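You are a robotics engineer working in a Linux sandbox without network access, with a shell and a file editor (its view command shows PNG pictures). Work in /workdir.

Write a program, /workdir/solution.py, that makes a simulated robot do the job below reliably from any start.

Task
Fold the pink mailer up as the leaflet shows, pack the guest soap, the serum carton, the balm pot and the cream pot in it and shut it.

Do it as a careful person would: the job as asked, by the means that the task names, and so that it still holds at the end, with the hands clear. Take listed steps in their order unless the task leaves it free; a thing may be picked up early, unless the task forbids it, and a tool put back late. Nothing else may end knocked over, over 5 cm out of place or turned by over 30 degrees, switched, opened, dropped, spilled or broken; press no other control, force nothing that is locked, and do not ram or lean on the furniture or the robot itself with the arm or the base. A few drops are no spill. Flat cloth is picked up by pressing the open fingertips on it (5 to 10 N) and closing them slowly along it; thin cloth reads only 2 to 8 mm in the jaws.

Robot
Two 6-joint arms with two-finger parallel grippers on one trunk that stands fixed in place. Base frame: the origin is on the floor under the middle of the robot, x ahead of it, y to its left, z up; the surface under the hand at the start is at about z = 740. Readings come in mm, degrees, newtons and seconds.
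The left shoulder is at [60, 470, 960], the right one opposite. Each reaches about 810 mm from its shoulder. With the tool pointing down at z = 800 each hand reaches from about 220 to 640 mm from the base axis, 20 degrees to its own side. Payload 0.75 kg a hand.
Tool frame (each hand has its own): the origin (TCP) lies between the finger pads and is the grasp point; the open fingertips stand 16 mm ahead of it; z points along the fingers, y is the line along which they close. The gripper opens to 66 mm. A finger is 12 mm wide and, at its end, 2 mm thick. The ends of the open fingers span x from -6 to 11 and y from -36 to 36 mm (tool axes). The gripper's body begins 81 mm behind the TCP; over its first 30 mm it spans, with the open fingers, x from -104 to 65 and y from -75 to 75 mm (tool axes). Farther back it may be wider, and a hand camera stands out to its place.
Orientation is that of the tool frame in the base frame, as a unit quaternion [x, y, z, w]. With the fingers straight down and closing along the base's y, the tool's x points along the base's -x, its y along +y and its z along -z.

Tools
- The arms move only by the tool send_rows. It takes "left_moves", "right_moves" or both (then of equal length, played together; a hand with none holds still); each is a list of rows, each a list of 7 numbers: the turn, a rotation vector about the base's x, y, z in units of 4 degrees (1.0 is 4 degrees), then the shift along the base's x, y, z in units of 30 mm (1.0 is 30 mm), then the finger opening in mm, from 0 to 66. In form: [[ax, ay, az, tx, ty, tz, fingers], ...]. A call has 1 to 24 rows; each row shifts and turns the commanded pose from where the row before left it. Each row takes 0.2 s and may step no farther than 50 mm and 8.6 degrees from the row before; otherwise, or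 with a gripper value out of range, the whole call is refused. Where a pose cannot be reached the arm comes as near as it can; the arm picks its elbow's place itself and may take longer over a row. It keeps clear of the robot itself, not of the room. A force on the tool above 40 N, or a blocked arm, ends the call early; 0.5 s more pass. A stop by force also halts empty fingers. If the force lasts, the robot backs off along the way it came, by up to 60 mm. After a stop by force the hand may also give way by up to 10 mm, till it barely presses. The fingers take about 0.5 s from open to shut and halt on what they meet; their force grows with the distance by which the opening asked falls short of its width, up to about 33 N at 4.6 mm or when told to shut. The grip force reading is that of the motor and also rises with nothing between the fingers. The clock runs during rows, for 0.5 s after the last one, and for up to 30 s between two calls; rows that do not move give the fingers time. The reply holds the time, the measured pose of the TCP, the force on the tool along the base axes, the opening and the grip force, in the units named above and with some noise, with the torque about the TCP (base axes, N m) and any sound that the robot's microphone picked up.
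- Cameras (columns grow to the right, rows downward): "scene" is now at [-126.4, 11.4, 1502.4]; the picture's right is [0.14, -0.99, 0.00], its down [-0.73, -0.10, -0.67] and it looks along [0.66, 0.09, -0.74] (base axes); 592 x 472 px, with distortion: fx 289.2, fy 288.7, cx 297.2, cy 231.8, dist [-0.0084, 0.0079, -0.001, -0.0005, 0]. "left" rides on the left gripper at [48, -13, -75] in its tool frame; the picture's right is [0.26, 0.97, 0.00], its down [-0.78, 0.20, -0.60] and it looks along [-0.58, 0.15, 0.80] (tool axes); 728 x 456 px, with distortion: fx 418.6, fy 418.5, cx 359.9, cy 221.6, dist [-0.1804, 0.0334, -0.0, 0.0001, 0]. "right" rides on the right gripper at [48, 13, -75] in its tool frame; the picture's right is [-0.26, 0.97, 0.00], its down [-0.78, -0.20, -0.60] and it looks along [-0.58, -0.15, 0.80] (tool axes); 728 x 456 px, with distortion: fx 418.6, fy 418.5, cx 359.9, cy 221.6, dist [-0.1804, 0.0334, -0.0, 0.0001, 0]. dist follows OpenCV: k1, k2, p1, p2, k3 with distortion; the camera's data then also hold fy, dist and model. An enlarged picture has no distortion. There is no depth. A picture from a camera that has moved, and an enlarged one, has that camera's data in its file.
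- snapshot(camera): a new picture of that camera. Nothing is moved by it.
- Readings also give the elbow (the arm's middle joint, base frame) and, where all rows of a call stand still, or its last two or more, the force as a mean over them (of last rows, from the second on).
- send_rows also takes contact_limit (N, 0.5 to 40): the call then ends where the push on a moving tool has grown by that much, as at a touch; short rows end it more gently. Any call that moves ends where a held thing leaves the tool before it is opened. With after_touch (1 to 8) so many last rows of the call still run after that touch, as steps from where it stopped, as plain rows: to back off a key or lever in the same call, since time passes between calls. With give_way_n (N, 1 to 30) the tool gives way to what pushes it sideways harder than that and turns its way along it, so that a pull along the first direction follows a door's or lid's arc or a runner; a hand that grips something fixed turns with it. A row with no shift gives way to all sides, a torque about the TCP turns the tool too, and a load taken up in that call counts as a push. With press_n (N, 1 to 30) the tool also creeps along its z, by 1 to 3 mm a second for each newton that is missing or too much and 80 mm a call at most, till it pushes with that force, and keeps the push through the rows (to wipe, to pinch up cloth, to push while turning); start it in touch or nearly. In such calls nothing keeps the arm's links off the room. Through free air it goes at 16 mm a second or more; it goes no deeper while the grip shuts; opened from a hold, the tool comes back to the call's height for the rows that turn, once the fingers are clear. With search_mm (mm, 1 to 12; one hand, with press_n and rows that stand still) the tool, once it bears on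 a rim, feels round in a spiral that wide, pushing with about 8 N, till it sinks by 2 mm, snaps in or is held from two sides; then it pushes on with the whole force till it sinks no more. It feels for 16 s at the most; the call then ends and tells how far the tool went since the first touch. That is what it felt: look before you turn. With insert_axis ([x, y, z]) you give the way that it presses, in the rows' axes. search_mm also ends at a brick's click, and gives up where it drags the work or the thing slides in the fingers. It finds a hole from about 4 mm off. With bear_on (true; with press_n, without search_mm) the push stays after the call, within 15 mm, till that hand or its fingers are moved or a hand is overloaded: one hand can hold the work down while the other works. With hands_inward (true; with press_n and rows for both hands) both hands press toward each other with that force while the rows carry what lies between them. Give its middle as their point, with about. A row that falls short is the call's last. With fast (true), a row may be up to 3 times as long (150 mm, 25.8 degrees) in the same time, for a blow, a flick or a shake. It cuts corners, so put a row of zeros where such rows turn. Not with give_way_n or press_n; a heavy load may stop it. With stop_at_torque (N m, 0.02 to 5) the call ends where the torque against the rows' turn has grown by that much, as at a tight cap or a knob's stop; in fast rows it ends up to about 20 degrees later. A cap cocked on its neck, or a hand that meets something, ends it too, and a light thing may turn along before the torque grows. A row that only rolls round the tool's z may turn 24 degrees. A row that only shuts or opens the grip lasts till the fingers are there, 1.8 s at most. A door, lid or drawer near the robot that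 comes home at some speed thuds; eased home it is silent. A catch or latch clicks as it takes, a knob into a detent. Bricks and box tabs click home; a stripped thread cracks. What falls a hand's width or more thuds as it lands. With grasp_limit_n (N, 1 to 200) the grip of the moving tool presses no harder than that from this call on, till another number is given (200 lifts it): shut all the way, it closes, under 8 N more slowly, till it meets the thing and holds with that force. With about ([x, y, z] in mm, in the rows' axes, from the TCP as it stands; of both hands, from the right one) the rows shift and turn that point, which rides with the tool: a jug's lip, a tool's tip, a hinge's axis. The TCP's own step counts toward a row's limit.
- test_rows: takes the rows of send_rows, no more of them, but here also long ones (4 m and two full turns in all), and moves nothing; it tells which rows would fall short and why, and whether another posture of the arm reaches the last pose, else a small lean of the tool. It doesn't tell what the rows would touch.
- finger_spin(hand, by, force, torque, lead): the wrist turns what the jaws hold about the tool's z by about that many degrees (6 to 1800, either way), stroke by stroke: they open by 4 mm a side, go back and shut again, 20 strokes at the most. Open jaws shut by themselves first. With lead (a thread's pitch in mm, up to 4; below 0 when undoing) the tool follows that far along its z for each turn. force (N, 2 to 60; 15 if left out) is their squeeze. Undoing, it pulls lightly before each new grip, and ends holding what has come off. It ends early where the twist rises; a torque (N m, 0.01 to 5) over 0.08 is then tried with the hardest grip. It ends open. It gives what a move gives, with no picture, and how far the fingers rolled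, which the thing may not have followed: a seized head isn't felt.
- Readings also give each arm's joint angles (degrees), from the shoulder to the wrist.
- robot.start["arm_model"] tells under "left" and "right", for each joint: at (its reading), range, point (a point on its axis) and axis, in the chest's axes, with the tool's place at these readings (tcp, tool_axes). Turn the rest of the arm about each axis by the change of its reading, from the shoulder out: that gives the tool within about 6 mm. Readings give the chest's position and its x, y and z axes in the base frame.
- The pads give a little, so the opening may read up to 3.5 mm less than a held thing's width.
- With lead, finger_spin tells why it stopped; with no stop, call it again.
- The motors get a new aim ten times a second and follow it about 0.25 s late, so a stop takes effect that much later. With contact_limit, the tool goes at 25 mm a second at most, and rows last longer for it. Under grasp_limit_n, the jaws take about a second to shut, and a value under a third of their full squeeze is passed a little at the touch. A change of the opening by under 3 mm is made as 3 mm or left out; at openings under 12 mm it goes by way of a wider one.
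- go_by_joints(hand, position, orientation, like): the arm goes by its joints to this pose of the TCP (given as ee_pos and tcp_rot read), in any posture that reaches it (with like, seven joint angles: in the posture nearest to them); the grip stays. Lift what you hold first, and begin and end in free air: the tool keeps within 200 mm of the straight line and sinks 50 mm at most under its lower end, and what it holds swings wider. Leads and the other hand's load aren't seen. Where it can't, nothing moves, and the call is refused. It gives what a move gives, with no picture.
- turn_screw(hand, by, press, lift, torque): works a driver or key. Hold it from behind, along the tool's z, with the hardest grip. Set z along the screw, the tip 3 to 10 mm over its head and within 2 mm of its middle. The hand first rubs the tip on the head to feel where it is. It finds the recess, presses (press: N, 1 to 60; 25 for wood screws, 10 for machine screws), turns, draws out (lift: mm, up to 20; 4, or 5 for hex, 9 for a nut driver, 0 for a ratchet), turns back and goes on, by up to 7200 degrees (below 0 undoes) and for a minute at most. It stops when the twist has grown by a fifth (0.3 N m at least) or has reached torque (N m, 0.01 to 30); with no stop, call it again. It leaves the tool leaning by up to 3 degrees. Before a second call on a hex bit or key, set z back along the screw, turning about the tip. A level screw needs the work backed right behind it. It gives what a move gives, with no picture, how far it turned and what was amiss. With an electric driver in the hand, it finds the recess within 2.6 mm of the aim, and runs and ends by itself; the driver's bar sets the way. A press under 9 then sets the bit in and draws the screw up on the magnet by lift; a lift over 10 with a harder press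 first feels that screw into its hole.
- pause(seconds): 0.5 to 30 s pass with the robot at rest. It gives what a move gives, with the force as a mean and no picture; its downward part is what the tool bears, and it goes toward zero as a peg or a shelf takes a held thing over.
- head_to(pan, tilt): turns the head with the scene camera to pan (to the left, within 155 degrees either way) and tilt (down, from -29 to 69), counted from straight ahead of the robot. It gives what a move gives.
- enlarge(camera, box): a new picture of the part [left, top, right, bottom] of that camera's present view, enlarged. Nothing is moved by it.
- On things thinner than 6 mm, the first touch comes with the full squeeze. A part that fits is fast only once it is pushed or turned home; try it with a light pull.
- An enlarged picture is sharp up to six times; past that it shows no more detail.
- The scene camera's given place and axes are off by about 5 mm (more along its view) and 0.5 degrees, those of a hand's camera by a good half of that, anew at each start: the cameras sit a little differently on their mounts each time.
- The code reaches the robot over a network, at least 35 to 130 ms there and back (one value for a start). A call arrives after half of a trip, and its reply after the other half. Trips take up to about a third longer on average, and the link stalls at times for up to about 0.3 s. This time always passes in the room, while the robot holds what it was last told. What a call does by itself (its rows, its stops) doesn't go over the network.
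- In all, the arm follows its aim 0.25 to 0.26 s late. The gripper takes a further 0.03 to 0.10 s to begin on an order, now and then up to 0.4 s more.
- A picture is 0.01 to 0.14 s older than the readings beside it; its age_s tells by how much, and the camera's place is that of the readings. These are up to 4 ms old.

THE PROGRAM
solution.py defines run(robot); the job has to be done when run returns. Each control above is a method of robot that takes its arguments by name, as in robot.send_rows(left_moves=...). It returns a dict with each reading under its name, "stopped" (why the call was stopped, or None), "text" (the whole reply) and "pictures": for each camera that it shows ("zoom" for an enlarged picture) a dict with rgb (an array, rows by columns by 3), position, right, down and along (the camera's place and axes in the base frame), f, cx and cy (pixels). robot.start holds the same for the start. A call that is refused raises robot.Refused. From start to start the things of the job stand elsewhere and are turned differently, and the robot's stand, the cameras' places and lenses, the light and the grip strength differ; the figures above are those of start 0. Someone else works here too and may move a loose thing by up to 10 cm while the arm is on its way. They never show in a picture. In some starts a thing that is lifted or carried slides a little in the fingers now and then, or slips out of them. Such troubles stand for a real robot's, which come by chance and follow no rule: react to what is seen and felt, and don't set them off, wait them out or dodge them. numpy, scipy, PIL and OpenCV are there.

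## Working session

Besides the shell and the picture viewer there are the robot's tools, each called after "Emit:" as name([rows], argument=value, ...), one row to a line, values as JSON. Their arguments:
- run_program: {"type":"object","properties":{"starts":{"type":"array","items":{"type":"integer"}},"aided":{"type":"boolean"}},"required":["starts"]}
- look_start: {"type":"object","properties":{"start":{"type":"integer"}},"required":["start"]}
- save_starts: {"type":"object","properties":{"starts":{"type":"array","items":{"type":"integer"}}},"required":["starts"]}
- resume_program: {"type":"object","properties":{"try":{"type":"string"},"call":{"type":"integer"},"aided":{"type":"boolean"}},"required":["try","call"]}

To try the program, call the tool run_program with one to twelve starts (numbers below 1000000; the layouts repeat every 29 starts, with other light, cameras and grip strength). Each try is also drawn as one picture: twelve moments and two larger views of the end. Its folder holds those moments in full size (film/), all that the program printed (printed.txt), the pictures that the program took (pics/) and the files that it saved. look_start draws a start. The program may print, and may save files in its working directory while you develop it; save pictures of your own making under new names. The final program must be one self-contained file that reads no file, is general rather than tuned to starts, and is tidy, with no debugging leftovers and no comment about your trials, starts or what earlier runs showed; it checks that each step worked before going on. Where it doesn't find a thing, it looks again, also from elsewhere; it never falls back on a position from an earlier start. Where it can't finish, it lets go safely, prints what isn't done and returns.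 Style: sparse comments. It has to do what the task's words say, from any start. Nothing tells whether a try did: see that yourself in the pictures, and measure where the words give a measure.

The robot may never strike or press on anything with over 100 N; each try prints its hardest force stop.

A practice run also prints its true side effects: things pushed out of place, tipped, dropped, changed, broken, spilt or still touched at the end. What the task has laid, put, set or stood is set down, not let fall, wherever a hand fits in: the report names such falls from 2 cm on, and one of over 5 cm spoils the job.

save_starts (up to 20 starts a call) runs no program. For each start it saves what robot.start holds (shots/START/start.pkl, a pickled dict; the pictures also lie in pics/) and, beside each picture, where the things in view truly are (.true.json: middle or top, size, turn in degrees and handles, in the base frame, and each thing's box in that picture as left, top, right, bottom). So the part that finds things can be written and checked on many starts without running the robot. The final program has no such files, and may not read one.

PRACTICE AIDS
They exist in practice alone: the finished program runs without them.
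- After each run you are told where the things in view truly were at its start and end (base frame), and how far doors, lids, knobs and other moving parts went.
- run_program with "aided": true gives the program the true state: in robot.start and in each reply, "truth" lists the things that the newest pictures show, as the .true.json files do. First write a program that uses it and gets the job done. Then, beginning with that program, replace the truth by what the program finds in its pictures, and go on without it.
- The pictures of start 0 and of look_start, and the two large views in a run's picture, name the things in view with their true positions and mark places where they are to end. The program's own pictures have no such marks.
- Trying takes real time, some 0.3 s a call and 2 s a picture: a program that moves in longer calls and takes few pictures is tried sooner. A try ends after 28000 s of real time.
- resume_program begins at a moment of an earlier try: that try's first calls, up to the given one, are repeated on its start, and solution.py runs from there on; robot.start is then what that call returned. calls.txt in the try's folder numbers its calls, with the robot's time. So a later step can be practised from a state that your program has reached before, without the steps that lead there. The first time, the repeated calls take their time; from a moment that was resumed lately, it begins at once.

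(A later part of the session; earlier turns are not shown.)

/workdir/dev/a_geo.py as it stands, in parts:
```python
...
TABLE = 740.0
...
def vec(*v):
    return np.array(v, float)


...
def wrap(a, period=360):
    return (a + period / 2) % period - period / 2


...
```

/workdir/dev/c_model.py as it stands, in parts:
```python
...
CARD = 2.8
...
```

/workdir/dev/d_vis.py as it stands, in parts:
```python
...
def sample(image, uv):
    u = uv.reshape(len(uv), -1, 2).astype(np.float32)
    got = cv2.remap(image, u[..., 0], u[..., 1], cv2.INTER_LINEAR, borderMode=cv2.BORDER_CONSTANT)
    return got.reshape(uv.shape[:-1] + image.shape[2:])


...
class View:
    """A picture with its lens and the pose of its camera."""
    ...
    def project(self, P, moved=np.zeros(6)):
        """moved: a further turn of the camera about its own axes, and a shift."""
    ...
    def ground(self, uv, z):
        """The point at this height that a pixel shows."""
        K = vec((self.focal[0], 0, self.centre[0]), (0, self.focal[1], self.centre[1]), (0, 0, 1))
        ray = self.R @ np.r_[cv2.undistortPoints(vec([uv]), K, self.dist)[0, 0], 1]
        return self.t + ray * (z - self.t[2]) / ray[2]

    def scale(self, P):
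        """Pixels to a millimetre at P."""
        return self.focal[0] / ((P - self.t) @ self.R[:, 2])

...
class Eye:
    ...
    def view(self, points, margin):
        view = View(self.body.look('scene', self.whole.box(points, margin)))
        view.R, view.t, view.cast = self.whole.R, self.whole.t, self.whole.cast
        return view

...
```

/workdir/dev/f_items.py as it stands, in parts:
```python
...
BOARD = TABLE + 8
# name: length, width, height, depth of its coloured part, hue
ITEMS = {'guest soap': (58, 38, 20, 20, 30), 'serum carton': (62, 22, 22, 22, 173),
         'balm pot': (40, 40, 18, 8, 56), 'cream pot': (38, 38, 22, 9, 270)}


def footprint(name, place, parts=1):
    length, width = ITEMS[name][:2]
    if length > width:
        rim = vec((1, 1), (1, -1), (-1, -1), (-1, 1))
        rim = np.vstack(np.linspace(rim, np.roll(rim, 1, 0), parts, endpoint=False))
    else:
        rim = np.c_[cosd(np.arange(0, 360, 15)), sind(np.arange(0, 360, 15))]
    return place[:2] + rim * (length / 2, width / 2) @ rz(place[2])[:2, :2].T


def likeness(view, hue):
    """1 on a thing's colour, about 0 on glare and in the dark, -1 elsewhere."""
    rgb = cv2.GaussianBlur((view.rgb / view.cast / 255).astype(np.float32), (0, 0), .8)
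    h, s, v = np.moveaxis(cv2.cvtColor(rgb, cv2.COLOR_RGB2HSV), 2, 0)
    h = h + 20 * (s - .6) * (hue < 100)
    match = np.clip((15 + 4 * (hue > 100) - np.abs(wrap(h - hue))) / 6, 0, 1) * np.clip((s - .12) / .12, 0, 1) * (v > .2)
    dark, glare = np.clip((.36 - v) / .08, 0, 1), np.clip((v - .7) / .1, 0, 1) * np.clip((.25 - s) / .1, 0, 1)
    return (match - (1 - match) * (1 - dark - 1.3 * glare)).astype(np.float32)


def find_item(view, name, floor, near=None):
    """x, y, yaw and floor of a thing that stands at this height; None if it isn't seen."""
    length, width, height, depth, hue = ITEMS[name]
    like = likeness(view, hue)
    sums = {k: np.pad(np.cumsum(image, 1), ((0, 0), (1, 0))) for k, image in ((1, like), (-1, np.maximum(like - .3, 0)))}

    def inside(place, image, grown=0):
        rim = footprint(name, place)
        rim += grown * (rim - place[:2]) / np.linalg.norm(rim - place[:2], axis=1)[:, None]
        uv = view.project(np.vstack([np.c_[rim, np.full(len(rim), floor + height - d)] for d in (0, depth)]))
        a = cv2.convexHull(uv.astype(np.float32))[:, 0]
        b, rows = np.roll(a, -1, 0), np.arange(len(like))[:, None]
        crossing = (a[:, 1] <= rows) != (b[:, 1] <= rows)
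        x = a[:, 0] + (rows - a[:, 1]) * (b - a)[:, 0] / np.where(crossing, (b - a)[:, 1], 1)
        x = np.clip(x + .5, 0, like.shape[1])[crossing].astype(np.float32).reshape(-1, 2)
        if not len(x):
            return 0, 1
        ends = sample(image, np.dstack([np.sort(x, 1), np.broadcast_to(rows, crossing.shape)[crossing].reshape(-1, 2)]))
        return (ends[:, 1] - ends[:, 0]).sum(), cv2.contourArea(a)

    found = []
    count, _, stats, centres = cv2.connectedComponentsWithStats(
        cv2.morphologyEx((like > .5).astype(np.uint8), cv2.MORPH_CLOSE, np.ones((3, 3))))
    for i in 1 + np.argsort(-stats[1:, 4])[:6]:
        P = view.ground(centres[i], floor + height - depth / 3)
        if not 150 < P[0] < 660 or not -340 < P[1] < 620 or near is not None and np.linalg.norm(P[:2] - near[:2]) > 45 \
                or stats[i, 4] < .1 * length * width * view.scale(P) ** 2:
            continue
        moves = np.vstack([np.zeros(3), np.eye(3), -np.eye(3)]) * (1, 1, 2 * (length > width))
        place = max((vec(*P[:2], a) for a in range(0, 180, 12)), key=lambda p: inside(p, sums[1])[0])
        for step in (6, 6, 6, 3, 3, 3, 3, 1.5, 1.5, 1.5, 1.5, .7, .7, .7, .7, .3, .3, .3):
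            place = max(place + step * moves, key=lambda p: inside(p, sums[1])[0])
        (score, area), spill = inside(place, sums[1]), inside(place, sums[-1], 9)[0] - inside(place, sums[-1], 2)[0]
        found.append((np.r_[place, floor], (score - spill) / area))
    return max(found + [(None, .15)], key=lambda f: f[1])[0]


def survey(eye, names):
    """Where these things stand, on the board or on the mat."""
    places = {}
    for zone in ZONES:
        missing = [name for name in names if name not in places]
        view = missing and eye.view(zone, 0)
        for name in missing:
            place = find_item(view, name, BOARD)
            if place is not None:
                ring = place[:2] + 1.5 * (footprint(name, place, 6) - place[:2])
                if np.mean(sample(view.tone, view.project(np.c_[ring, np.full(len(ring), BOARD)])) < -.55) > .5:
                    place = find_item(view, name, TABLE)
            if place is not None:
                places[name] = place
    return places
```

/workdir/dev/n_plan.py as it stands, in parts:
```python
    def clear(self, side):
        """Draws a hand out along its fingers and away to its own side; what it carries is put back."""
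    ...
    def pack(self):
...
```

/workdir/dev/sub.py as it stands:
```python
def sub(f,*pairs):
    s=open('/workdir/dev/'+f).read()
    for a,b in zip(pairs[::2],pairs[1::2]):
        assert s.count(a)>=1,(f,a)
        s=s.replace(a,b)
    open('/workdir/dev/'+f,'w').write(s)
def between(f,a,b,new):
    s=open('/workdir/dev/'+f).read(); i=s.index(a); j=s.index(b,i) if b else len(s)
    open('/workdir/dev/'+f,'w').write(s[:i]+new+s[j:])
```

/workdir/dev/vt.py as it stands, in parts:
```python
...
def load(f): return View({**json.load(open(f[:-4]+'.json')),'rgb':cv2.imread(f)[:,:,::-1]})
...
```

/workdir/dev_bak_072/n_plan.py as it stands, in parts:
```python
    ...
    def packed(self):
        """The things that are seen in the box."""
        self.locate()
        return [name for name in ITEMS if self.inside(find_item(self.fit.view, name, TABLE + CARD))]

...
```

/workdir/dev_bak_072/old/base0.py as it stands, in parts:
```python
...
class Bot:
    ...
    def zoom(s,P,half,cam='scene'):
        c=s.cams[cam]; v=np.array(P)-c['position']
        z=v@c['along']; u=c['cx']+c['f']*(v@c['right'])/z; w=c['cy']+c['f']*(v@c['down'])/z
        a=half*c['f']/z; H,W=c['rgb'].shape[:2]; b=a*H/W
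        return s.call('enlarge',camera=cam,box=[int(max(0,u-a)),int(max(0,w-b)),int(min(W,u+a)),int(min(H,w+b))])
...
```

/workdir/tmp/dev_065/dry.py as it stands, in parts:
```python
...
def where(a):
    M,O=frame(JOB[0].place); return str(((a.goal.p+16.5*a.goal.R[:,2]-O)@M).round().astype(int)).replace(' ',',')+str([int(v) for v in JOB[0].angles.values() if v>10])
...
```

```bash
cd /workdir/dev; sed -n 305,385p m_job.py; cat sub.py mk.sh l.sh; cat v15.py; cat v14.py; ls /workdir/runs | tail -12; ls /workdir/runs/073_start4*/ /workdir/runs/073_start4*/pics | tail -40
```

```text
    def fold_back(self, top):
        """Takes the wall over by the tuck, then slides down the lid and presses on the wall itself."""
        start = min(45, self.angles['back'] + .7 * self.angles['lid'])
        self.sweep('right', self.scoop('right', self.lifter('back', -10, 0, (24, 0)), 219, start, 130,
                                       lambda a: np.interp(a, (0, 40, 100, 130), (16, 30, 35, 55)), 24, 50, 6))
        self.watch('130')
        slide = []
        for r in steps(195, 48, 14):
            at = self.lifter('back', np.interp(r, (48, 195), (-45, -10)), 0, (np.interp(r, (48, 195), (8, 24)), 0))
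            slide.append(at(130, r, np.interp(r, (48, 160), (22, 55)), lift=CREASE / r,
                            gap=np.interp(r, (110, 170), (0, 50))))
        self.sweep('right', slide)
        self.watch('slid')
        self.sweep('right', [at(a, 48, 22, lift=np.interp(a, (138, 160), (6, 14)), gap=0) for a in steps(130, top, 5)], 26)
        self.watch('top')
        self.sweep('right', [at(a, 48, np.interp(a, (80, 130), (38, 22)), lift=np.interp(a, (85, 140), (0, 6)),
                                gap=np.interp(a, (100, 150), (50, 0)), finger=-1)
                             for a in steps(top, 80, 8)])
        self.body.go({'right': [self.goal('right').but(frame(self.place)[0] @ vec(*v)) for v in ((45, 30, 15), (290, 30, 45))]})

    def against(self, panel, x, y, R, force, gap=0.0, finger=0, **angles):
        """The pose of a finger (0: both, shut), with its tip over x, y of a panel, that pushes on its outside."""
        P, A = self.on(panel, x, y, -CARD / 2, **angles)
        outline = np.array(PANELS[panel][3], np.float32)
        hull = FINGERS.copy()
        hull[hull[:, 1] * finger < 0, 1] = 0
        ahead = max(w for u, v, w in hull @ R.T @ A if cv2.pointPolygonTest(outline, (x + u, y + v), False) >= 0)
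        return self.tip(P - ahead * A[:, 2], R, gap, finger, force * A[:, 2])

    def fold_ear(self, side, wall, top):
        name, k, start = '%s %s ear' % (side, wall), SIDE[side], self.angles['%s %s ear' % (side, wall)]
        outward = frame(self.place)[0] @ vec(-k, 0, 0)

        def pose(a, load):
            t, load = np.clip((a - 20) / 140, 0, 1), np.clip(load, 0, 1)
            if wall == 'front':
                r, y, R = 33, -96, tool((-k * 10, 10 * t - 4), 90 + k * (20 + 25 * t))
            else:
                r, y, R = 46 - 3 * t, 92, tool((-k * 53, -13 - 4 * k - 8 * t), 90 + k * (26 + 10 * t))
            give = {wall: self.angles[wall] + 5 * load * cosd(a)}
            return self.against(name, -k * (90 + r), y, R, load * 90 / r, **give, **{name: a})

        self.enter(side, pose(start - 18, 0), (15, -5, 50) if wall == 'front' else (45, 20, 25))
        self.sweep(side, [pose(a, (a - start) / 15) for a in steps(start - 18, top, 11)], 12)
        self.watch('top')
        self.sweep(side, [pose(a, (a - 85) / 50) for a in steps(top, 72, 14)])
        self.body.go({side: self.goal(side).but(50 * outward + 30 * UP)})

    def stand(self, wall, angle):
        """Pushes a wall that its ears have laid back up again, with the right hand."""
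        if wall == 'front':
            panel, x, y, R, top, force = wall, 68, -98, tool((10, 6), 305), angle + 6, 2
        else:
            panel, x, y, R, top, force = 'right wing', 112, 172, tool((14, 24), 290), angle + 8, 1
        arc = [self.against(panel, x, y, R, force * np.clip((a - 60) / 30, 0, 1), **{wall: a})
               for a in steps(self.angles[wall] - 16, top, 7)]
        self.enter('right', arc[0], (10, -5, 55) if wall == 'front' else (50, 0, 20))
        self.sweep('right', arc)
        self.watch('top')
        self.sweep('right', [p.but(force=0 * UP) for p in arc[-2:0:-1]])
        self.body.go({'right': self.goal('right').but(frame(self.place)[0] @ vec(70, 0, 10))})

    def lay_back(self, angle):
        """Leans the back wall outward by the left wing: from an upright wall an ear would scrape on the side."""
        before, after = (self.tip(self.on('left wing', -112, 172, 5, back=a)[0], tool((-53, -17), 116))
                         for a in (self.angles['back'] + 10, angle - 4))
        self.enter('left', before, (50, -5, 0))
        self.body.go({'left': [after, after, before, self.outside('left', before)]}, step=15)

    def outside(self, side, pose):
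        """The pose shifted to beyond the hand's own end of the mailer, where it can turn clear of the lid."""
        M, origin = frame(self.place)
        x, y, z = (pose.p - origin) @ M
        return Pose(origin + M @ vec(-SIDE[side] * max(235 if y > -30 else 200, abs(x)), np.clip(y, -50, 90), max(z, 90)), pose.R, pose.gap)

    def enter(self, side, pose, way=(50, 0, 20)):
        """Comes in from outside, at last along this way (outward, backward, upward from the pose)."""
        self.body.go({side: self.outside(side, self.goal(side))})
        self.body.swing({side: self.outside(side, pose)})
        self.body.go({side: [pose.but(frame(self.place)[0] @ (way * vec(-SIDE[side], 1, 1))), pose]}, rest=1)
def sub(f,*pairs):
    s=open('/workdir/dev/'+f).read()
    for a,b in zip(pairs[::2],pairs[1::2]):
        assert s.count(a)>=1,(f,a)
        s=s.replace(a,b)
    open('/workdir/dev/'+f,'w').write(s)
def between(f,a,b,new):
    s=open('/workdir/dev/'+f).read(); i=s.index(a); j=s.index(b,i) if b else len(s)
    open('/workdir/dev/'+f,'w').write(s[:i]+new+s[j:])
#!/bin/bash
cd /workdir/dev; cat [a-y]_*.py z_dev.py $1 > ../solution.py; python3 -m py_compile ../solution.py
#!/bin/bash
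# l.sh RUN "starts" [from-pattern] [to-pattern]
for s in $2; do echo "-- $s"; sed -n "/${3:-.}/,/${4:-^zzz}/p" /workdir/runs/$1_start$s/out.txt | sed "s/  */ /g; s/\[ /[/g; s/\. / /g; s/ *\]/]/g; ${S:-}" | cut -c1-${W:-190}; done
from vt import *
import sys
ims=[]
for run in sorted(glob.glob('/workdir/runs/'+sys.argv[1])):
    fs=sorted(glob.glob(run+'/v/*packed.png'))
    if len(fs)<2: continue
    d=pickle.load(open(fs[-1][:-11]+'.pkl','rb')); w=pickle.load(open(run+'/ck_cal.pkl','rb'))['whole']
    for j in glob.glob(run+'/pics/*zoom.json'):
        m=json.load(open(j))
        if abs(m['cx']-d['picture']['cx'])+abs(m['cy']-d['picture']['cy'])+abs(m['age_s']-d['picture']['age_s'])<1e-6: f=j[:-5]+'.png'
    v=load(f); v.R,v.t,v.cast=d['R'],d['t'],w['cast']; M,O=frame(d['found'][0])
    hsv=cv2.cvtColor((v.rgb/v.cast/255).astype(np.float32),cv2.COLOR_RGB2HSV); out=[]
    for n in ITEMS:
        p=find_item(v,n,TABLE+CARD); u=v.project(O+M@vec(*SLOTS[n][0],22)).astype(int); c=np.median(hsv[u[1]-12:u[1]+12,u[0]-12:u[0]+12].reshape(-1,3),0)
        out.append(f"{n[:4]} {None if p is None else ((p[:2]-O[:2])@M[:2,:2]).round()} h{c[0]:.0f} s{c[1]:.2f} v{c[2]:.2f}")
    print(run[-8:],v.cast.round(2).tolist(),*out)
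    L=[np.clip(likeness(v,ITEMS[n][4])*127+127,0,255).astype(np.uint8) for n in('guest soap','balm pot')]
    ims.append(np.vstack([v.rgb[:,:,::-1],np.dstack([L[0],L[1],L[1]*0])]))
cv2.imwrite('/workdir/tmp/m.png',cv2.resize(np.hstack(ims),None,fx=.6,fy=.6))
# offline: packing paths over all layouts against a conservative leaflet
import sys; sys.argv=['','pass','99']
exec(open('dry.py').read().split("try: exec")[0])
import pickle
LAY=pickle.load(open('/workdir/tmp/lay.pkl','rb')); job.angles.update({k.replace('_',' '):v for k,v in BOX.items()}); job.angles.update({'left wing':95,'right wing':95}); job.place=PACK.copy()
class V:
    def __init__(s,p): s.t=s.R=None
import off; G=Job.take.__globals__; G['View']=V; G['hand_camera']=lambda *a:(0,0); G['find_item']=lambda v,n,f,p:p; G['hands']=lambda j:''; Body.look=lambda *a:None; Job.noted=lambda *a:None; Job.locate=lambda *a:None; body.reply={'left_grip_force':0}
T=[]
def play(self,tracks,**o):
    for i in range(max(len(t) for t in tracks.values())):
        for s,t in tracks.items(): a=self.arms[s]; g=t[min(i,len(t)-1)]; a.row(g); a.q=a.target.copy(); a.gap=max(g.gap,W[0])
        T.append(self.arms['left'].goal.but(gap=self.arms['left'].gap))
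Body.play=play; W=[0]
for s,L in sorted(LAY.items()):
    places={n:vec(*L[n]['centre'][:2],L[n]['yaw'],748) for n in ITEMS}; far=max(p[0] for p in places.values()); out=[]
    for a in body.arms.values(): a.q=ik(a.side,PARK[a.side].p,PARK[a.side].R); a.resync()
    while places:
        n=max(places,key=lambda n:min(job.grasp(n,places)[1],5)); W[0]=ITEMS[n][1]; T.clear(); r=job.grasp(n,places)[1]
        try: job.take(n,places); job.put(n)
        except Failed as e: out.append(f'{n} FAILED {e}')
        S={}
        for g in T[::2]:
            P=g.p+hp('left',g.gap)[0]@g.R.T; c=clear({'left':g},job.place,job.angles,['base'],0); c['leaf']=(far+88+.5*(P[:,2]-TABLE)-P[:,0]).min(); c['col']=np.linalg.norm((P-shoulder('left'))[:,:2],axis=1).min()-95
            for k,v in c.items(): S[k]=min(S.get(k,99),v)
        out.append(f"{n[:2]}{r:.0f}"+''.join(f' {k}={v:.0f}' for k,v in S.items() if v<(18 if k=='leaf' else 1 if '/' in k else 6))); del places[n]
    print(s,' | '.join(out))
072_start10
072_start20
072_start26
072_start8
073_start1
073_start2
073_start20
073_start28
073_start3
073_start4
073_start6
073_start7
494_zoom.json
494_zoom.png
506_zoom.json
506_zoom.png
507_zoom.json
507_zoom.png
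508_zoom.json
508_zoom.png
515_zoom.json
515_zoom.png
517_zoom.json
517_zoom.png
518_zoom.json
518_zoom.png
519_zoom.json
519_zoom.png
526_zoom.json
526_zoom.png
528_zoom.json
528_zoom.png
529_zoom.json
529_zoom.png
530_zoom.json
530_zoom.png
537_zoom.json
537_zoom.png
539_zoom.json
539_zoom.png
540_zoom.json
540_zoom.png
541_zoom.json
541_zoom.png
548_zoom.json
548_zoom.png
550_zoom.json
550_zoom.png
551_zoom.json
551_zoom.png
552_zoom.json
552_zoom.png
```

```bash
cd /workdir/dev; cat vt.py; cat v10.py; ./l.sh 073 "4 7" "== wings"; ls /workdir/shots | head -50; cat /workdir/runs/073_start4/pics/552_zoom.json
```

```text
import glob,json,pickle,time,sys,os
G={}; exec(''.join(open(f'/workdir/dev/{f}').read() for f in('a_geo.py','b_motion.py','c_model.py','d_vis.py','e_cal.py','f_items.py','m_job.py')),G); globals().update(G)
np.set_printoptions(precision=1,suppress=True,linewidth=190)
def load(f): return View({**json.load(open(f[:-4]+'.json')),'rgb':cv2.imread(f)[:,:,::-1]})
def draw(F,tag='',z=1):
    im=cv2.resize(F.view.rgb[:,:,::-1],None,fx=z,fy=z,interpolation=cv2.INTER_CUBIC).copy(); _,_,uv,n,off,sh,la=F.probe(F.x,2)
    for p,s,l in zip(uv,sh,la): cv2.circle(im,tuple(int(v) for v in (p+.5)*z*8-4),10,(0,255,0) if s else (0,0,255) if l else (0,255,255),-1,cv2.LINE_AA,3)
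    cv2.putText(im,tag,(3,16),0,.6,(0,0,255),2); return im
def sheet(ims,cols=3,f=1):
    h,w=ims[0].shape[:2]; ims=[cv2.resize(i,(int(w*f),int(h*f)),interpolation=cv2.INTER_AREA) for i in ims]
    while len(ims)%cols: ims.append(ims[0]*0)
    cv2.imwrite('/workdir/tmp/m.png',np.vstack([np.hstack(ims[i:i+cols]) for i in range(0,len(ims),cols)]))
FLAT={n:0. for n in PANELS}
from vt import *
E={n:[] for n in ITEMS}
for s in (0,1,10,26):
    for d in pickle.load(open(f'/workdir/runs/066_start{s}/items.pkl','rb')):
        v=View(d['pic']); v.R,v.t=d['R'],d['t']; T={t['name']:t for t in d['truth']}
        for n in ITEMS:
            if n in T and d['kind'] in('near','zone',n):
                p=find_item(v,n,BOARD); E[n].append(-1 if p is None else round(float(np.linalg.norm(p[:2]-T[n]['centre'][:2])),1))
for n in E: print(n,E[n])
-- 4
== wings call 367 t 680.3
369 pack [354 -20 -97] e[3.9 -2.3 -0.3] 216-3 lid=1 Lwing=95 Rwing=95/94 
 guest[-382, -38, 18]y-84t0 serum[-282, -123, 19]y87t0 balm [-377, -132, 17]y-78t0 cream[-286, -32, 19]y80t0
371 survey guest[367, 363, -1, 748]e[7.7 -2.6 -0.4]r23 serum[270, 275, 169, 748]e[7 -2.3 -1.2]r30 cream[360, 268, 0, 748]e[6.6 -2.4 0]r24
377 hover guest soap [-1 0.6 -0.2] e[6.7 -2 -0.6]
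 gap 37.4 [-2 2.6 -1.2]
387 put [354 -20 -97] e[4.1 -2.1 -0.3] 215-3 
 gap 37.4 l:m[1 0 1]F[-1 -2 4]g37
402 hover serum carton [-0.9 0.2 0] e[6 -2.1 -1.2]
 gap 21.2 [-0.1 0.4 -1.3]
414 put [354 -21 -97] e[4.2 -2.1 -0.3] 221-3 
 gap 21.2 l:m[-2 0 -1]F[-1 -1 2]g21
425 hover cream pot None 
427 pack [354 -21 -97] e[4.2 -2.1 -0.4] 216-3 lid=2 Lwing=95 Rwing=94/94 
 guest[43, 0, 13]y-90t0 serum[-2, -1, 14]y-89t0 balm [-379, -129, 17]y-78t0 cream[-365, -42, 19]y80t0
429 survey cream[359, 346, 36, 748]e[7.9 -2.6 0]r24
433 hover cream pot [-0.6 0.9 -24] e[7.3 -1.7 0]
 gap 36.2 [0.1 0.7 0.9]
444 put [354 -21 -97] e[4.1 -2.3 -0.3] 218-3 
 gap 36.5 l:m[0 0 1]F[-3 -2 6]g36
455 pack [354 -22 -97] e[3.9 -2.4 -0.4] 214-3 lid=2 Lwing=95 Rwing=94/94 
 guest[43, 0, 13]y90t0 serum[1, -1, 14]y-88t0 balm [-381, -129, 17]y-78t0 cream[-42, -23, 14]y35t0
457 survey
STOPPED the balm pot is not to be seen
464 carry_out [354 -22 -97] e[3.3 -2.3 0.2] 215-3 fr=91 bk=87 lid=1 tuck=1~3 LfrE=90 LbkE=90 Louter=90 Ltop=90 Linner=90 Lwing=95/94 RfrE=90 RbkE=90/90 Router=90/90 Rtop=90/88 Rinner=90 Rwin
466 pack [354 -22 -97] e[4.4 -2.2 -0.5] 211-3 lid=1 Lwing=95 Rwing=94/94 
 guest[43, 0, 13]y90t0 serum[1, -1, 14]y-88t0 balm [-381, -127, 17]y-78t0 cream[-42, -23, 14]y35t0
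468 survey
STOPPED the balm pot is not to be seen
475 carry_out [354 -22 -97] e[3.3 -2.3 0.2] 216-3 fr=91 bk=87 lid=1 tuck=1~3 LfrE=90 LbkE=90 Louter=90 Ltop=90 Linner=90 Lwing=95/94 RfrE=90 RbkE=90/90 Router=90/90 Rtop=90/88 Rinner=90 Rwin
477 pack [354 -22 -97] e[4.5 -2.2 -0.6] 215-3 lid=1 Lwing=95 Rwing=94/94 
 guest[43, 0, 13]y90t0 serum[1, 0, 14]y-88t0 balm [-381, -127, 17]y-78t0 cream[-42, -22, 14]y35t0
479 survey
STOPPED the balm pot is not to be seen
486 carry_out [354 -22 -97] e[3.3 -2.3 0.2] 214-3 fr=91 bk=87 lid=1 tuck=1~3 LfrE=90 LbkE=90 Louter=90 Ltop=90 Linner=90 Lwing=95/94 RfrE=90 RbkE=90/90 Router=90/90 Rtop=90/88 Rinner=90 Rwin
488 pack [354 -22 -97] e[4.5 -2.3 -0.6] 215-3 lid=1 Lwing=95 Rwing=94/94 
 guest[43, 0, 13]y90t0 serum[1, 0, 14]y-88t0 balm [-381, -126, 17]y-78t0 cream[-42, -22, 14]y35t0
490 survey
STOPPED the balm pot is not to be seen
497 carry_out [354 -22 -97] e[3.3 -2.3 0.2] 212-2 fr=91 bk=87 lid=1 tuck=2~3 LfrE=90 LbkE=90 Louter=90 Ltop=90 Linner=90 Lwing=95/94 RfrE=90 RbkE=90/90 Router=90/90 Rtop=90/88 Rinner=90 Rwin
499 pack [354 -22 -97] e[4.5 -2.2 -0.6] 215-3 lid=1 Lwing=95 Rwing=94/94 
 guest[43, 0, 13]y90t0 serum[1, 0, 14]y-88t0 balm [-381, -126, 17]y-78t0 cream[-42, -22, 14]y35t0
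501 survey
STOPPED the balm pot is not to be seen
FAILED the balm pot is not to be seen
-- 7
== wings call 371 t 709.5
373 pack [354 -19 -97] e[0.4 2 0.6] 217-3 lid=1 Lwing=95 Rwing=95/94 
 guest[-318, -58, 18]y-6t0 serum[-419, -142, 19]y-15t0 balm [-410, -46, 17]y0t0 cream[-329, -154, 19]y-22t0
375 survey guest[338, 303, 78, 748]e[-1.6 1 1]r23 serum[268, 413, 69, 748]e[-3.1 0.2 1]r29 cream[245, 327, 0, 748]e[-1.6 0.8 -0]r19
379 hover guest soap [-1.3 0.7 0] e[-2.9 1.7 1]
 gap 37.6 [1.2 1.5 0.3]
389 put [354 -19 -97] e[0.4 2.2 0.6] 217-2 
 gap 37.6 l:m[-1 2 2]F[-1 -1 6]g38
401 hover serum carton [-1.4 0.9 -0.6] e[-4.5 1 0.4]
 gap 21.3 [1.8 1.5 -0.8]
413 put [354 -19 -97] e[0.3 2.2 0.7] 204-3 
 gap 21.3 l:m[1 0 -1]F[-1 -1 3]g21
424 hover cream pot [-1.9 0.7 12] e[-3.5 1.5 -0]
 gap 39.0 [-1.3 -0.6 0.4]
434 put [354 -20 -97] e[0.6 2.3 0.8] 204-3 
 gap 36.5 l:m[-1 0 -1]F[1 0 4]g36
446 pack [354 -21 -97] e[0.5 2.3 0.5] 200-3 lid=2 Lwing=95 Rwing=95/94 
 guest[42, 0, 13]y89t0 serum[2, 0, 14]y-90t0 balm [-412, -45, 17]y0t0 cream[-44, -22, 14]y-57t0
448 survey
STOPPED the balm pot is not to be seen
455 carry_out [354 -21 -97] e[0.7 2.4 0.5] 198-1 fr=91 bk=87 lid=1 tuck=3/1~3 LfrE=90 LbkE=90 Louter=90 Ltop=90 Linner=90 Lwing=95 RfrE=90 RbkE=90/90 Router=90/90 Rtop=90/87 Rinner=90/92 Rwi
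457 pack [354 -21 -97] e[0.7 2.4 0.5] 199-1 lid=1 Lwing=95 Rwing=95/94 
 guest[42, 0, 13]y89t0 serum[2, 0, 14]y-90t0 balm [-412, -44, 17]y0t0 cream[-44, -22, 14]y-57t0
459 survey
STOPPED the balm pot is not to be seen
466 carry_out [355 -21 -97] e[0.9 2.4 0.5] 199-1 fr=91 bk=88 lid=-0 tuck=4/1~3 LfrE=90 LbkE=90 Louter=90 Ltop=90 Linner=90 Lwing=95 RfrE=90 RbkE=90/90 Router=90/90 Rtop=90/87 Rinner=90/92 Rw
468 pack [354 -21 -97] e[0.6 2.3 0.5] 200-1 lid=0 Lwing=95 Rwing=95/94 
 guest[42, 0, 13]y89t0 serum[2, 0, 14]y-90t0 balm [-412, -44, 17]y0t0 cream[-44, -22, 14]y-57t0
470 survey
STOPPED the balm pot is not to be seen
477 carry_out [355 -21 -97] e[0.8 2.4 0.5] 200-1 fr=91 bk=88 lid=-0 tuck=4/1~3 LfrE=90 LbkE=90 Louter=90 Ltop=90 Linner=90 Lwing=95 RfrE=90 RbkE=90/90 Router=90/90 Rtop=90/87 Rinner=90/92 Rw
479 pack [355 -21 -97] e[0.8 2.3 0.5] 200-1 lid=0 Lwing=95 Rwing=95/94 
 guest[42, 0, 13]y89t0 serum[2, 0, 14]y-90t0 balm [-412, -44, 17]y0t0 cream[-44, -22, 14]y-57t0
481 survey
STOPPED the balm pot is not to be seen
488 carry_out [355 -21 -97] e[0.8 2.3 0.5] 199-1 fr=91 bk=88 lid=0 tuck=4/1~3 LfrE=90 LbkE=90 Louter=90 Ltop=90 Linner=90 Lwing=95 RfrE=90 RbkE=90/90 Router=90/90 Rtop=90/87 Rinner=90/92 Rwi
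490 pack [354 -21 -97] e[0.6 2.4 0.5] 199-1 lid=0 Lwing=95 Rwing=95/94 
 guest[42, 0, 13]y89t0 serum[2, 0, 14]y-90t0 balm [-412, -44, 17]y0t0 cream[-44, -22, 14]y-57t0
492 survey
STOPPED the balm pot is not to be seen
FAILED the balm pot is not to be seen
0
1
10
11
12
13
14
15
16
17
18
19
2
20
21
22
23
24
25
26
27
28
3
4
5
6
7
8
9
{"position": [-129.8, -0.1, 1496.7], "right": [-0.0016, -1.0, 0.0], "down": [-0.7883, 0.0012, -0.6153], "along": [0.6153, -0.001, -0.7883], "f": 1050.2, "cx": 273.1, "cy": 149.2, "age_s": 0.026}
```

View /workdir/runs/073_start4/pics/551_zoom.png

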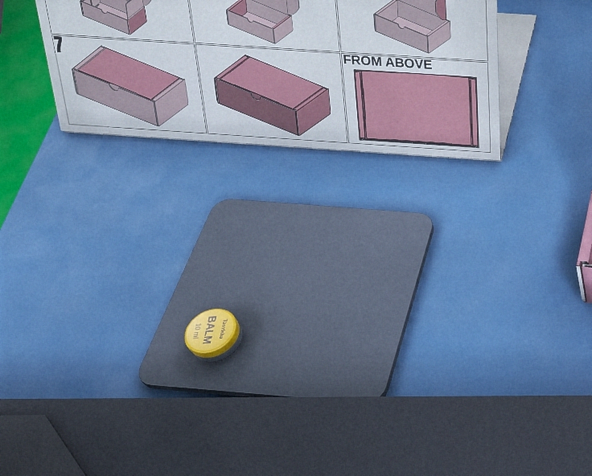

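```bash
cd /workdir/dev; cat > v16.py <<'E'
from vt import *
# all survey pictures of runs: zone-0 zooms
def zone_pics(run):
    w=pickle.load(open(run+'/ck_cal.pkl','rb'))['whole']; W=View.__new__(View); W.__dict__.update(w)
    out=[]
    for j in sorted(glob.glob(run+'/pics/*zoom.json')):
        m=json.load(open(j))
        if 900<m['f']<1200 and m['cx']>550: out.append(j[:-5]+'.png')
    return w,out
if __name__=='__main__':
  for run in sorted(glob.glob('/workdir/runs/'+sys.argv[1])):
    if not os.path.exists(run+'/ck_cal.pkl'): continue
    w,fs=zone_pics(run)
    if not fs: continue
    for f in fs[:2]:
        v=load(f); v.R,v.t=w['R'],w['t']; v.cast=w.get('cast',v.cast)
        hsv=cv2.cvtColor(cv2.GaussianBlur((v.rgb/v.cast/255).astype(np.float32),(0,0),.8),cv2.COLOR_RGB2HSV); h,s,val=np.moveaxis(hsv,2,0); o=[]
        m=((h>10)&(h<85)&(s>.2)&(val>.3)).astype(np.uint8); n,L,st,ce=cv2.connectedComponentsWithStats(m)
        for i in 1+np.argsort(-st[1:,4])[:3]:
            if st[i,4]>400: o.append(f"a{st[i,4]} h{np.percentile(h[L==i],(10,50,90)).round()} s{np.median(s[L==i]):.2f} v{np.median(val[L==i]):.2f}")
        print(run[-11:],f[-12:-9],v.cast.round(2).tolist(),[int(find_item(v,n,BOARD) is not None) for n in ITEMS],*o)
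E
export OMP_NUM_THREADS=1; python3 v16.py '07[0-3]*'
```

```text
/072_start0 005 [0.9100000262260437, 0.9700000286102295, 1.1200000047683716] [1, 1, 1, 1] a3908 h[35. 36. 37.] s0.34 v0.82 a2344 h[45. 48. 50.] s0.78 v0.97
/072_start0 465 [0.9100000262260437, 0.9700000286102295, 1.1200000047683716] [1, 1, 1, 1] a3803 h[35. 36. 37.] s0.34 v0.82 a2271 h[46. 48. 50.] s0.78 v0.97
/072_start1 005 [0.9100000262260437, 0.9700000286102295, 1.1200000047683716] [1, 1, 1, 1] a3688 h[35. 36. 38.] s0.26 v0.91 a1997 h[46. 51. 52.] s0.61 v0.96
072_start10 005 [0.9300000071525574, 0.9599999785423279, 1.1100000143051147] [1, 1, 1, 1] a2587 h[35. 38. 39.] s0.47 v0.69 a1360 h[46. 48. 50.] s0.75 v0.92
072_start10 467 [0.9300000071525574, 0.9599999785423279, 1.1100000143051147] [1, 1, 1, 1] a2654 h[34. 38. 39.] s0.47 v0.69 a1411 h[45. 48. 50.] s0.75 v0.92
072_start20 005 [0.949999988079071, 0.9800000190734863, 1.0700000524520874] [1, 1, 1, 1] a3519 h[34. 36. 37.] s0.34 v0.81 a1822 h[45. 48. 49.] s0.80 v0.97
072_start26 005 [1.0, 0.9700000286102295, 1.0399999618530273] [1, 1, 1, 1] a2649 h[35. 38. 39.] s0.36 v0.86 a1625 h[47. 58. 61.] s0.48 v0.98
072_start26 486 [1.0, 0.9700000286102295, 1.0399999618530273] [1, 1, 1, 1] a2604 h[35. 38. 39.] s0.35 v0.86 a1606 h[47. 57. 60.] s0.48 v0.97
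/072_start8 005 [0.9300000071525574, 0.949999988079071, 1.1200000047683716] [1, 1, 0, 1] a3763 h[34. 36. 37.] s0.32 v0.72 a2298 h[41. 44. 46.] s0.47 v0.91 a554 h[11. 14. 16.] s0.21 v0.56
/072_start8 477 [0.9300000071525574, 0.949999988079071, 1.1200000047683716] [1, 1, 0, 1] a3555 h[34. 36. 37.] s0.32 v0.72 a2191 h[42. 44. 46.] s0.47 v0.91
/073_start1 005 [0.9100000262260437, 0.9700000286102295, 1.1200000047683716] [1, 1, 1, 1] a3719 h[35. 37. 38.] s0.26 v0.91 a2001 h[46. 51. 52.] s0.61 v0.96
/073_start1 428 [0.9100000262260437, 0.9700000286102295, 1.1200000047683716] [1, 1, 1, 1] a3688 h[35. 36. 38.] s0.26 v0.91 a2001 h[46. 51. 52.] s0.61 v0.96
/073_start2 005 [0.9100000262260437, 0.9599999785423279, 1.1200000047683716] [1, 1, 1, 1] a3481 h[35. 37. 38.] s0.44 v0.76 a1692 h[45. 47. 48.] s0.56 v1.01
/073_start2 414 [0.9100000262260437, 0.9599999785423279, 1.1200000047683716] [1, 1, 1, 1] a3338 h[35. 37. 38.] s0.44 v0.76 a1628 h[45. 47. 48.] s0.56 v1.00
073_start20 005 [0.949999988079071, 0.9800000190734863, 1.0700000524520874] [1, 1, 1, 1] a3564 h[34. 36. 37.] s0.34 v0.82 a1837 h[45. 48. 49.] s0.80 v0.97
073_start20 425 [0.949999988079071, 0.9800000190734863, 1.0700000524520874] [1, 1, 1, 1] a3480 h[34. 36. 37.] s0.35 v0.81 a1808 h[45. 48. 49.] s0.80 v0.97
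073_start28 005 [0.9700000286102295, 0.9599999785423279, 1.0700000524520874] [1, 1, 1, 1] a2513 h[35. 37. 38.] s0.39 v0.70 a1531 h[46. 50. 51.] s0.55 v0.91
073_start28 463 [0.9700000286102295, 0.9599999785423279, 1.0700000524520874] [1, 1, 1, 1] a2518 h[35. 37. 38.] s0.39 v0.71 a1514 h[46. 50. 51.] s0.55 v0.91
/073_start3 005 [0.949999988079071, 0.9800000190734863, 1.0800000429153442] [1, 1, 1, 1] a2670 h[35. 36. 38.] s0.33 v0.58 a2202 h[46. 49. 50.] s0.66 v0.96
/073_start3 447 [0.949999988079071, 0.9800000190734863, 1.0800000429153442] [1, 1, 1, 1] a2611 h[35. 36. 38.] s0.33 v0.57 a2146 h[46. 49. 50.] s0.66 v0.96
/073_start4 005 [0.8899999856948853, 0.9700000286102295, 1.1299999952316284] [1, 1, 0, 1] a3732 h[33. 35. 36.] s0.35 v0.77 a2639 h[15. 17. 19.] s0.21 v0.70 a2268 h[40. 43. 45.] s0.54 v0.92
/073_start4 417 [0.8899999856948853, 0.9700000286102295, 1.1299999952316284] [1, 1, 0, 1] a3741 h[33. 34. 36.] s0.35 v0.77 a2269 h[40. 43. 44.] s0.54 v0.91 a1190 h[16. 18. 20.] s0.21 v0.71
/073_start6 005 [0.9100000262260437, 0.9599999785423279, 1.1299999952316284] [1, 1, 1, 1] a3916 h[34. 36. 38.] s0.38 v0.79 a1759 h[45. 48. 49.] s0.79 v0.98
/073_start6 418 [0.9100000262260437, 0.9599999785423279, 1.1299999952316284] [1, 1, 1, 1] a3810 h[34. 36. 38.] s0.38 v0.79 a1704 h[45. 48. 49.] s0.79 v0.98
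/073_start7 006 [0.9399999976158142, 0.9599999785423279, 1.1100000143051147] [1, 1, 0, 1] a3855 h[34. 36. 38.] s0.41 v0.77 a1895 h[15. 17. 19.] s0.21 v0.66 a1886 h[43. 46. 47.] s0.45 v1.00
/073_start7 424 [0.9399999976158142, 0.9599999785423279, 1.1100000143051147] [1, 1, 0, 1] a3801 h[34. 36. 38.] s0.41 v0.77 a1864 h[43. 46. 47.] s0.45 v1.00 a640 h[15. 17. 19.] s0.21 v0.68
```

```bash
cd /workdir/dev; python3 - <<'E'
from sub import *
sub('f_items.py',"(58, 38, 20, 20, 30)","(58, 38, 20, 20, 46)","(40, 40, 18, 8, 56)","(40, 40, 18, 8, 46)",
"""    h = h + 20 * (s - .6) * (hue < 100)
""","","(15 + 4 * (hue > 100) - np.abs(wrap(h - hue))) / 6","(19 + 4 * (hue < 100) - np.abs(wrap(h - hue))) / 6")
between('f_items.py',"def find_item","def survey",'''def find_item(view, name, floor, near=None):
    """x, y, yaw and floor of a thing that stands at this height; None if it isn't seen."""
    like = likeness(view, ITEMS[name][4])
    sums, strays = (np.pad(np.cumsum(image, 1), ((0, 0), (1, 0))) for image in (like, np.maximum(like - .3, 0)))

    def inside(kind, place, image, grown=0):
        rim, (height, depth) = footprint(kind, place), ITEMS[kind][2:4]
        rim += grown * (rim - place[:2]) / np.linalg.norm(rim - place[:2], axis=1)[:, None]
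        uv = view.project(np.vstack([np.c_[rim, np.full(len(rim), floor + height - d)] for d in (0, depth)]))
        a = cv2.convexHull(uv.astype(np.float32))[:, 0]
        b, rows = np.roll(a, -1, 0), np.arange(len(like))[:, None]
        crossing = (a[:, 1] <= rows) != (b[:, 1] <= rows)
        x = a[:, 0] + (rows - a[:, 1]) * (b - a)[:, 0] / np.where(crossing, (b - a)[:, 1], 1)
        x = np.clip(x + .5, 0, like.shape[1])[crossing].astype(np.float32).reshape(-1, 2)
        if not len(x):
            return 0, 1
        ends = sample(image, np.dstack([np.sort(x, 1), np.broadcast_to(rows, crossing.shape)[crossing].reshape(-1, 2)]))
        return (ends[:, 1] - ends[:, 0]).sum(), cv2.contourArea(a)

    def match(kind, P):
        moves = np.vstack([np.zeros(3), np.eye(3), -np.eye(3)]) * (1, 1, 2 * oblong(kind))
        place = max((vec(*P[:2], a) for a in range(0, 180, 12)), key=lambda p: inside(kind, p, sums)[0])
        for step in (6, 6, 6, 3, 3, 3, 3, 1.5, 1.5, 1.5, 1.5, .7, .7, .7, .7, .3, .3, .3):
            place = max(place + step * moves, key=lambda p: inside(kind, p, sums)[0])
        score, area = inside(kind, place, sums)
        return (score - inside(kind, place, strays, 9)[0] + inside(kind, place, strays, 2)[0]) / area, kind, [*place, floor]

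    found = []
    _, _, stats, centres = cv2.connectedComponentsWithStats(
        cv2.morphologyEx((like > .5).astype(np.uint8), cv2.MORPH_CLOSE, np.ones((3, 3))))
    length, width, height, depth, hue = ITEMS[name]
    for i in 1 + np.argsort(-stats[1:, 4])[:6]:
        P = view.ground(centres[i], floor + height - depth / 3)
        if 150 < P[0] < 660 and -340 < P[1] < 620 and (near is None or np.linalg.norm(P[:2] - near[:2]) < 45) \\
                and stats[i, 4] > .1 * length * width * view.scale(P) ** 2:
            found.append(max(match(kind, P) for kind in ITEMS if ITEMS[kind][4] == hue))
            trace(name, [match(kind, P) for kind in ITEMS if ITEMS[kind][4] == hue])
    return next((vec(*place) for score, kind, place in sorted(found, reverse=True) if kind == name and score > .15), None)


''')
sub('f_items.py',"def footprint(name, place, parts=1):\n    length, width = ITEMS[name][:2]\n    if length > width:","def oblong(name):\n    return ITEMS[name][0] > ITEMS[name][1]\n\n\ndef footprint(name, place, parts=1):\n    length, width = ITEMS[name][:2]\n    if oblong(name):")
E
cat > v17.py <<'E'
from v16 import *
TR=[]; G['trace']=lambda n,m:TR.append((n,m))
def show(v,floor,names=ITEMS):
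    TR.clear(); ok=[int(find_item(v,n,floor) is not None) for n in names]
    return ok,*['/'.join(f'{k[:2]}{s:.2f}' for s,k,p in m) for n,m in TR if n!='balm pot' or 'guest soap' not in names]
for run in sorted(glob.glob('/workdir/runs/'+sys.argv[1])):
    if not os.path.exists(run+'/ck_cal.pkl'): continue
    w,fs=zone_pics(run)
    for f in fs[:1]:
        v=load(f); v.R,v.t=w['R'],w['t']; v.cast=w.get('cast',v.cast); print(run[-11:],'zone',*show(v,BOARD))
    fs=sorted(glob.glob(run+'/v/*pack.png')+glob.glob(run+'/v/*packed.png'))
    if len(fs)<2: continue
    d=pickle.load(open(fs[-1].rsplit('_',1)[0]+'.pkl','rb'))
    for j in glob.glob(run+'/pics/*zoom.json'):
        m=json.load(open(j))
        if abs(m['cx']-d['picture']['cx'])+abs(m['cy']-d['picture']['cy'])+abs(m['age_s']-d['picture']['age_s'])<1e-6: f=j[:-5]+'.png'
    v=load(f); v.R,v.t,v.cast=d['R'],d['t'],w['cast']; print(run[-11:],' box',*show(v,TABLE+CARD))
E
export OMP_NUM_THREADS=1; python3 v17.py '07[2-3]*'; grep -B3 -A3 "hover balm" /workdir/runs/073_start{1,2,3,6,20,28}/out.txt | grep -v "hover [gsc]" | cut -c19-150
```

```text
/072_start0 zone [1, 1, 1, 1] gu0.98/ba0.74 gu0.36/ba1.00 se0.93 se-0.84 cr0.71
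/072_start0  box [0, 0, 1, 0] gu0.65/ba0.78
/072_start1 zone [1, 1, 1, 1] gu0.85/ba0.74 gu0.18/ba1.00 se0.90 se-0.58 cr0.45
072_start10 zone [1, 1, 1, 1] gu0.99/ba0.70 gu0.26/ba1.00 se0.96 se-0.94 cr0.92
072_start10  box [0, 1, 1, 1] gu0.72/ba0.76 gu0.16/ba0.89 se0.68 cr0.50
072_start20 zone [1, 1, 1, 1] gu0.98/ba0.68 gu0.24/ba1.00 se0.98 se-0.94 cr0.90
072_start26 zone [1, 1, 1, 1] gu0.96/ba0.78 gu0.13/ba1.00 se0.98 se-0.92 cr0.94
072_start26  box [0, 1, 1, 1] gu0.77/ba0.80 gu0.07/ba0.98 se0.77 cr0.46
/072_start8 zone [1, 1, 1, 1] gu0.98/ba0.71 gu0.33/ba1.00 se0.81 se-0.95 cr0.90
/072_start8  box [0, 1, 1, 1] gu0.71/ba0.75 gu0.14/ba0.98 se0.54 cr0.27
/073_start1 zone [1, 1, 1, 1] gu0.85/ba0.74 gu0.18/ba1.00 se0.90 se-0.56 cr0.45
/073_start1  box [0, 1, 1, 1] gu0.68/ba0.74 gu0.06/ba0.87 se0.65 cr0.43
/073_start2 zone [1, 1, 1, 1] gu0.99/ba0.58 gu0.20/ba1.00 se0.75 se-0.94 cr0.88
/073_start2  box [0, 1, 1, 1] gu0.67/ba0.79 gu0.04/ba0.89 se0.73 cr0.35
073_start20 zone [1, 1, 1, 1] gu0.98/ba0.72 gu0.24/ba1.00 se0.98 se-0.94 cr0.90
073_start20  box [0, 1, 1, 1] gu0.61/ba0.80 gu0.10/ba0.88 se0.64 cr0.33
073_start28 zone [1, 1, 1, 1] gu0.96/ba0.75 gu0.23/ba1.00 se0.98 se-0.92 cr0.96
073_start28  box [0, 1, 1, 1] gu0.74/ba0.79 gu0.13/ba0.98 se0.78 cr0.51
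/073_start3 zone [1, 1, 1, 1] gu0.71/ba0.60 gu0.21/ba1.00 se0.97 se-0.95 cr0.52
/073_start3  box [0, 1, 1, 1] gu0.74/ba0.78 gu0.06/ba0.97 se0.70 cr0.42
/073_start4 zone [1, 1, 1, 1] gu0.99/ba0.75 gu0.42/ba1.00 se0.93 cr0.86
/073_start4  box [0, 1, 1, 1] gu0.65/ba0.69 se0.62 cr0.17
/073_start6 zone [1, 1, 1, 1] gu0.98/ba0.71 gu0.22/ba1.00 se0.88 se-0.90 cr0.49
/073_start6  box [0, 1, 1, 1] gu0.68/ba0.79 gu0.10/ba0.98 se0.59 cr0.22
/073_start7 zone [1, 1, 1, 1] gu0.99/ba0.69 gu0.24/ba1.00 se0.70 se-0.32 cr0.89
/073_start7  box [0, 1, 1, 1] gu0.72/ba0.79 se0.64 cr0.20
start1/out.txt-   gap 21.4 [ 0.4  1.3 -0.9]
start1/out.txt-414 put [354 -20 -98] e[-2.2  0.9  0.1] 203-2 
start1/out.txt-   gap 21.4 l:m[-2  0 -1]F[-2 -1  3]g21
start1/out.txt:426 hover balm pot [ 1.3 -0.2  0. ] e[0.7 1.  0. ]
start1/out.txt-   gap 38.9 [-2.5  1.5 -2.1]
start1/out.txt-437 put [354 -20 -98] e[-2.3  0.9  0. ] 201-2 
start1/out.txt-   gap 38.8 l:m[1 3 8]F[-4 -4 10]g39

start2/out.txt-   gap 21.4 [-1.2 -0.6 -1.3]
start2/out.txt-431 put [364 -54 -92] e[ 4.7 -0.5 -0.4] 222-1 
start2/out.txt-   gap 21.4 l:m[ 0  1 -1]F[1 1 2]g21
start2/out.txt:442 hover balm pot [ 0.1  0.6 12. ] e[ 4.1  0.2 -0. ]
start2/out.txt-   gap 38.9 [0.4 1.2 0. ]
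start2/out.txt-451 put [365 -54 -92] e[ 5.1 -0.6 -0.1] 221-1 
start2/out.txt-   gap 38.6 l:m[1 1 4]F[-5 -4  6]g39

start3/out.txt-   gap 21.4 [ 1.  -0.1  0. ]
start3/out.txt-431 put [355 -18 -98] e[-4.3 -1.4 -0. ] 204-2 
start3/out.txt-   gap 21.4 l:m[-2 -1  0]F[-1 -1  4]g21
start3/out.txt:446 hover balm pot [-0.9 -0.  36. ] e[-3.8 -1.1 -0. ]
start3/out.txt-   gap 38.7 [ 1.3 -0.5  0.4]
start3/out.txt-458 put [355 -18 -98] e[-4.3 -1.4 -0. ] 202-2 
start3/out.txt-   gap 38.7 l:m[2 2 9]F[-2 -4 10]g39

start6/out.txt-   gap 21.3 [ 0.3 -0.4 -0.5]
start6/out.txt-411 put [355 -18 -98] e[-0.5 -3.4 -0.2] 188-2 
start6/out.txt-   gap 21.3 l:m[ 0  0 -1]F[-1 -1  2]g21
start6/out.txt:424 hover balm pot [ -0.5   0.7 -24. ] e[ 0.2 -3.5  0. ]
start6/out.txt-   gap 38.6 [-1.7  0.  -1.8]
start6/out.txt-433 put [355 -18 -97] e[-0.2 -3.5 -0.1] 181-3 
start6/out.txt-   gap 38.6 l:m[4 2 9]F[-4 -4 10]g39

start20/out.txt-   gap 21.3 [-1.3  2.3 -2.2]
start20/out.txt-420 put [356 -20 -98] e[-0.1 -2.8 -0.8] 194-3 
start20/out.txt-   gap 21.3 l:m[-2  1 -2]F[0 0 0]g21
start20/out.txt:431 hover balm pot [  3.4   1.9 -24. ] e[ 7.1 -1.4 -0. ]
start20/out.txt-   gap 39.1 [ 1.8 -0.2  1.6]
start20/out.txt-441 put [356 -22 -97] e[-0.1 -2.7 -0.7] 197-3 
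start20/out.txt-   gap 39.0 l:m[ 5  4 13]F[-6 -6 14]g39

start28/out.txt-   gap 21.1 [-1.7  1.3 -1.6]
start28/out.txt-448 put [355 -21 -98] e[1.3 2.1 0.6] 175-3 
start28/out.txt-   gap 21.1 l:m[-2 -1  0]F[-2 -1  3]g21
start28/out.txt:458 hover balm pot [  1.9   0.6 -48. ] e[1.  3.8 0. ]
start28/out.txt-   gap 38.7 [ 0.5  1.5 -0.3]
start28/out.txt-466 put [355 -20 -98] e[1.4 2.4 0.5] 174-3 
start28/out.txt-   gap 38.7 l:m[-1  2  3]F[-4 -3  7]g39
```

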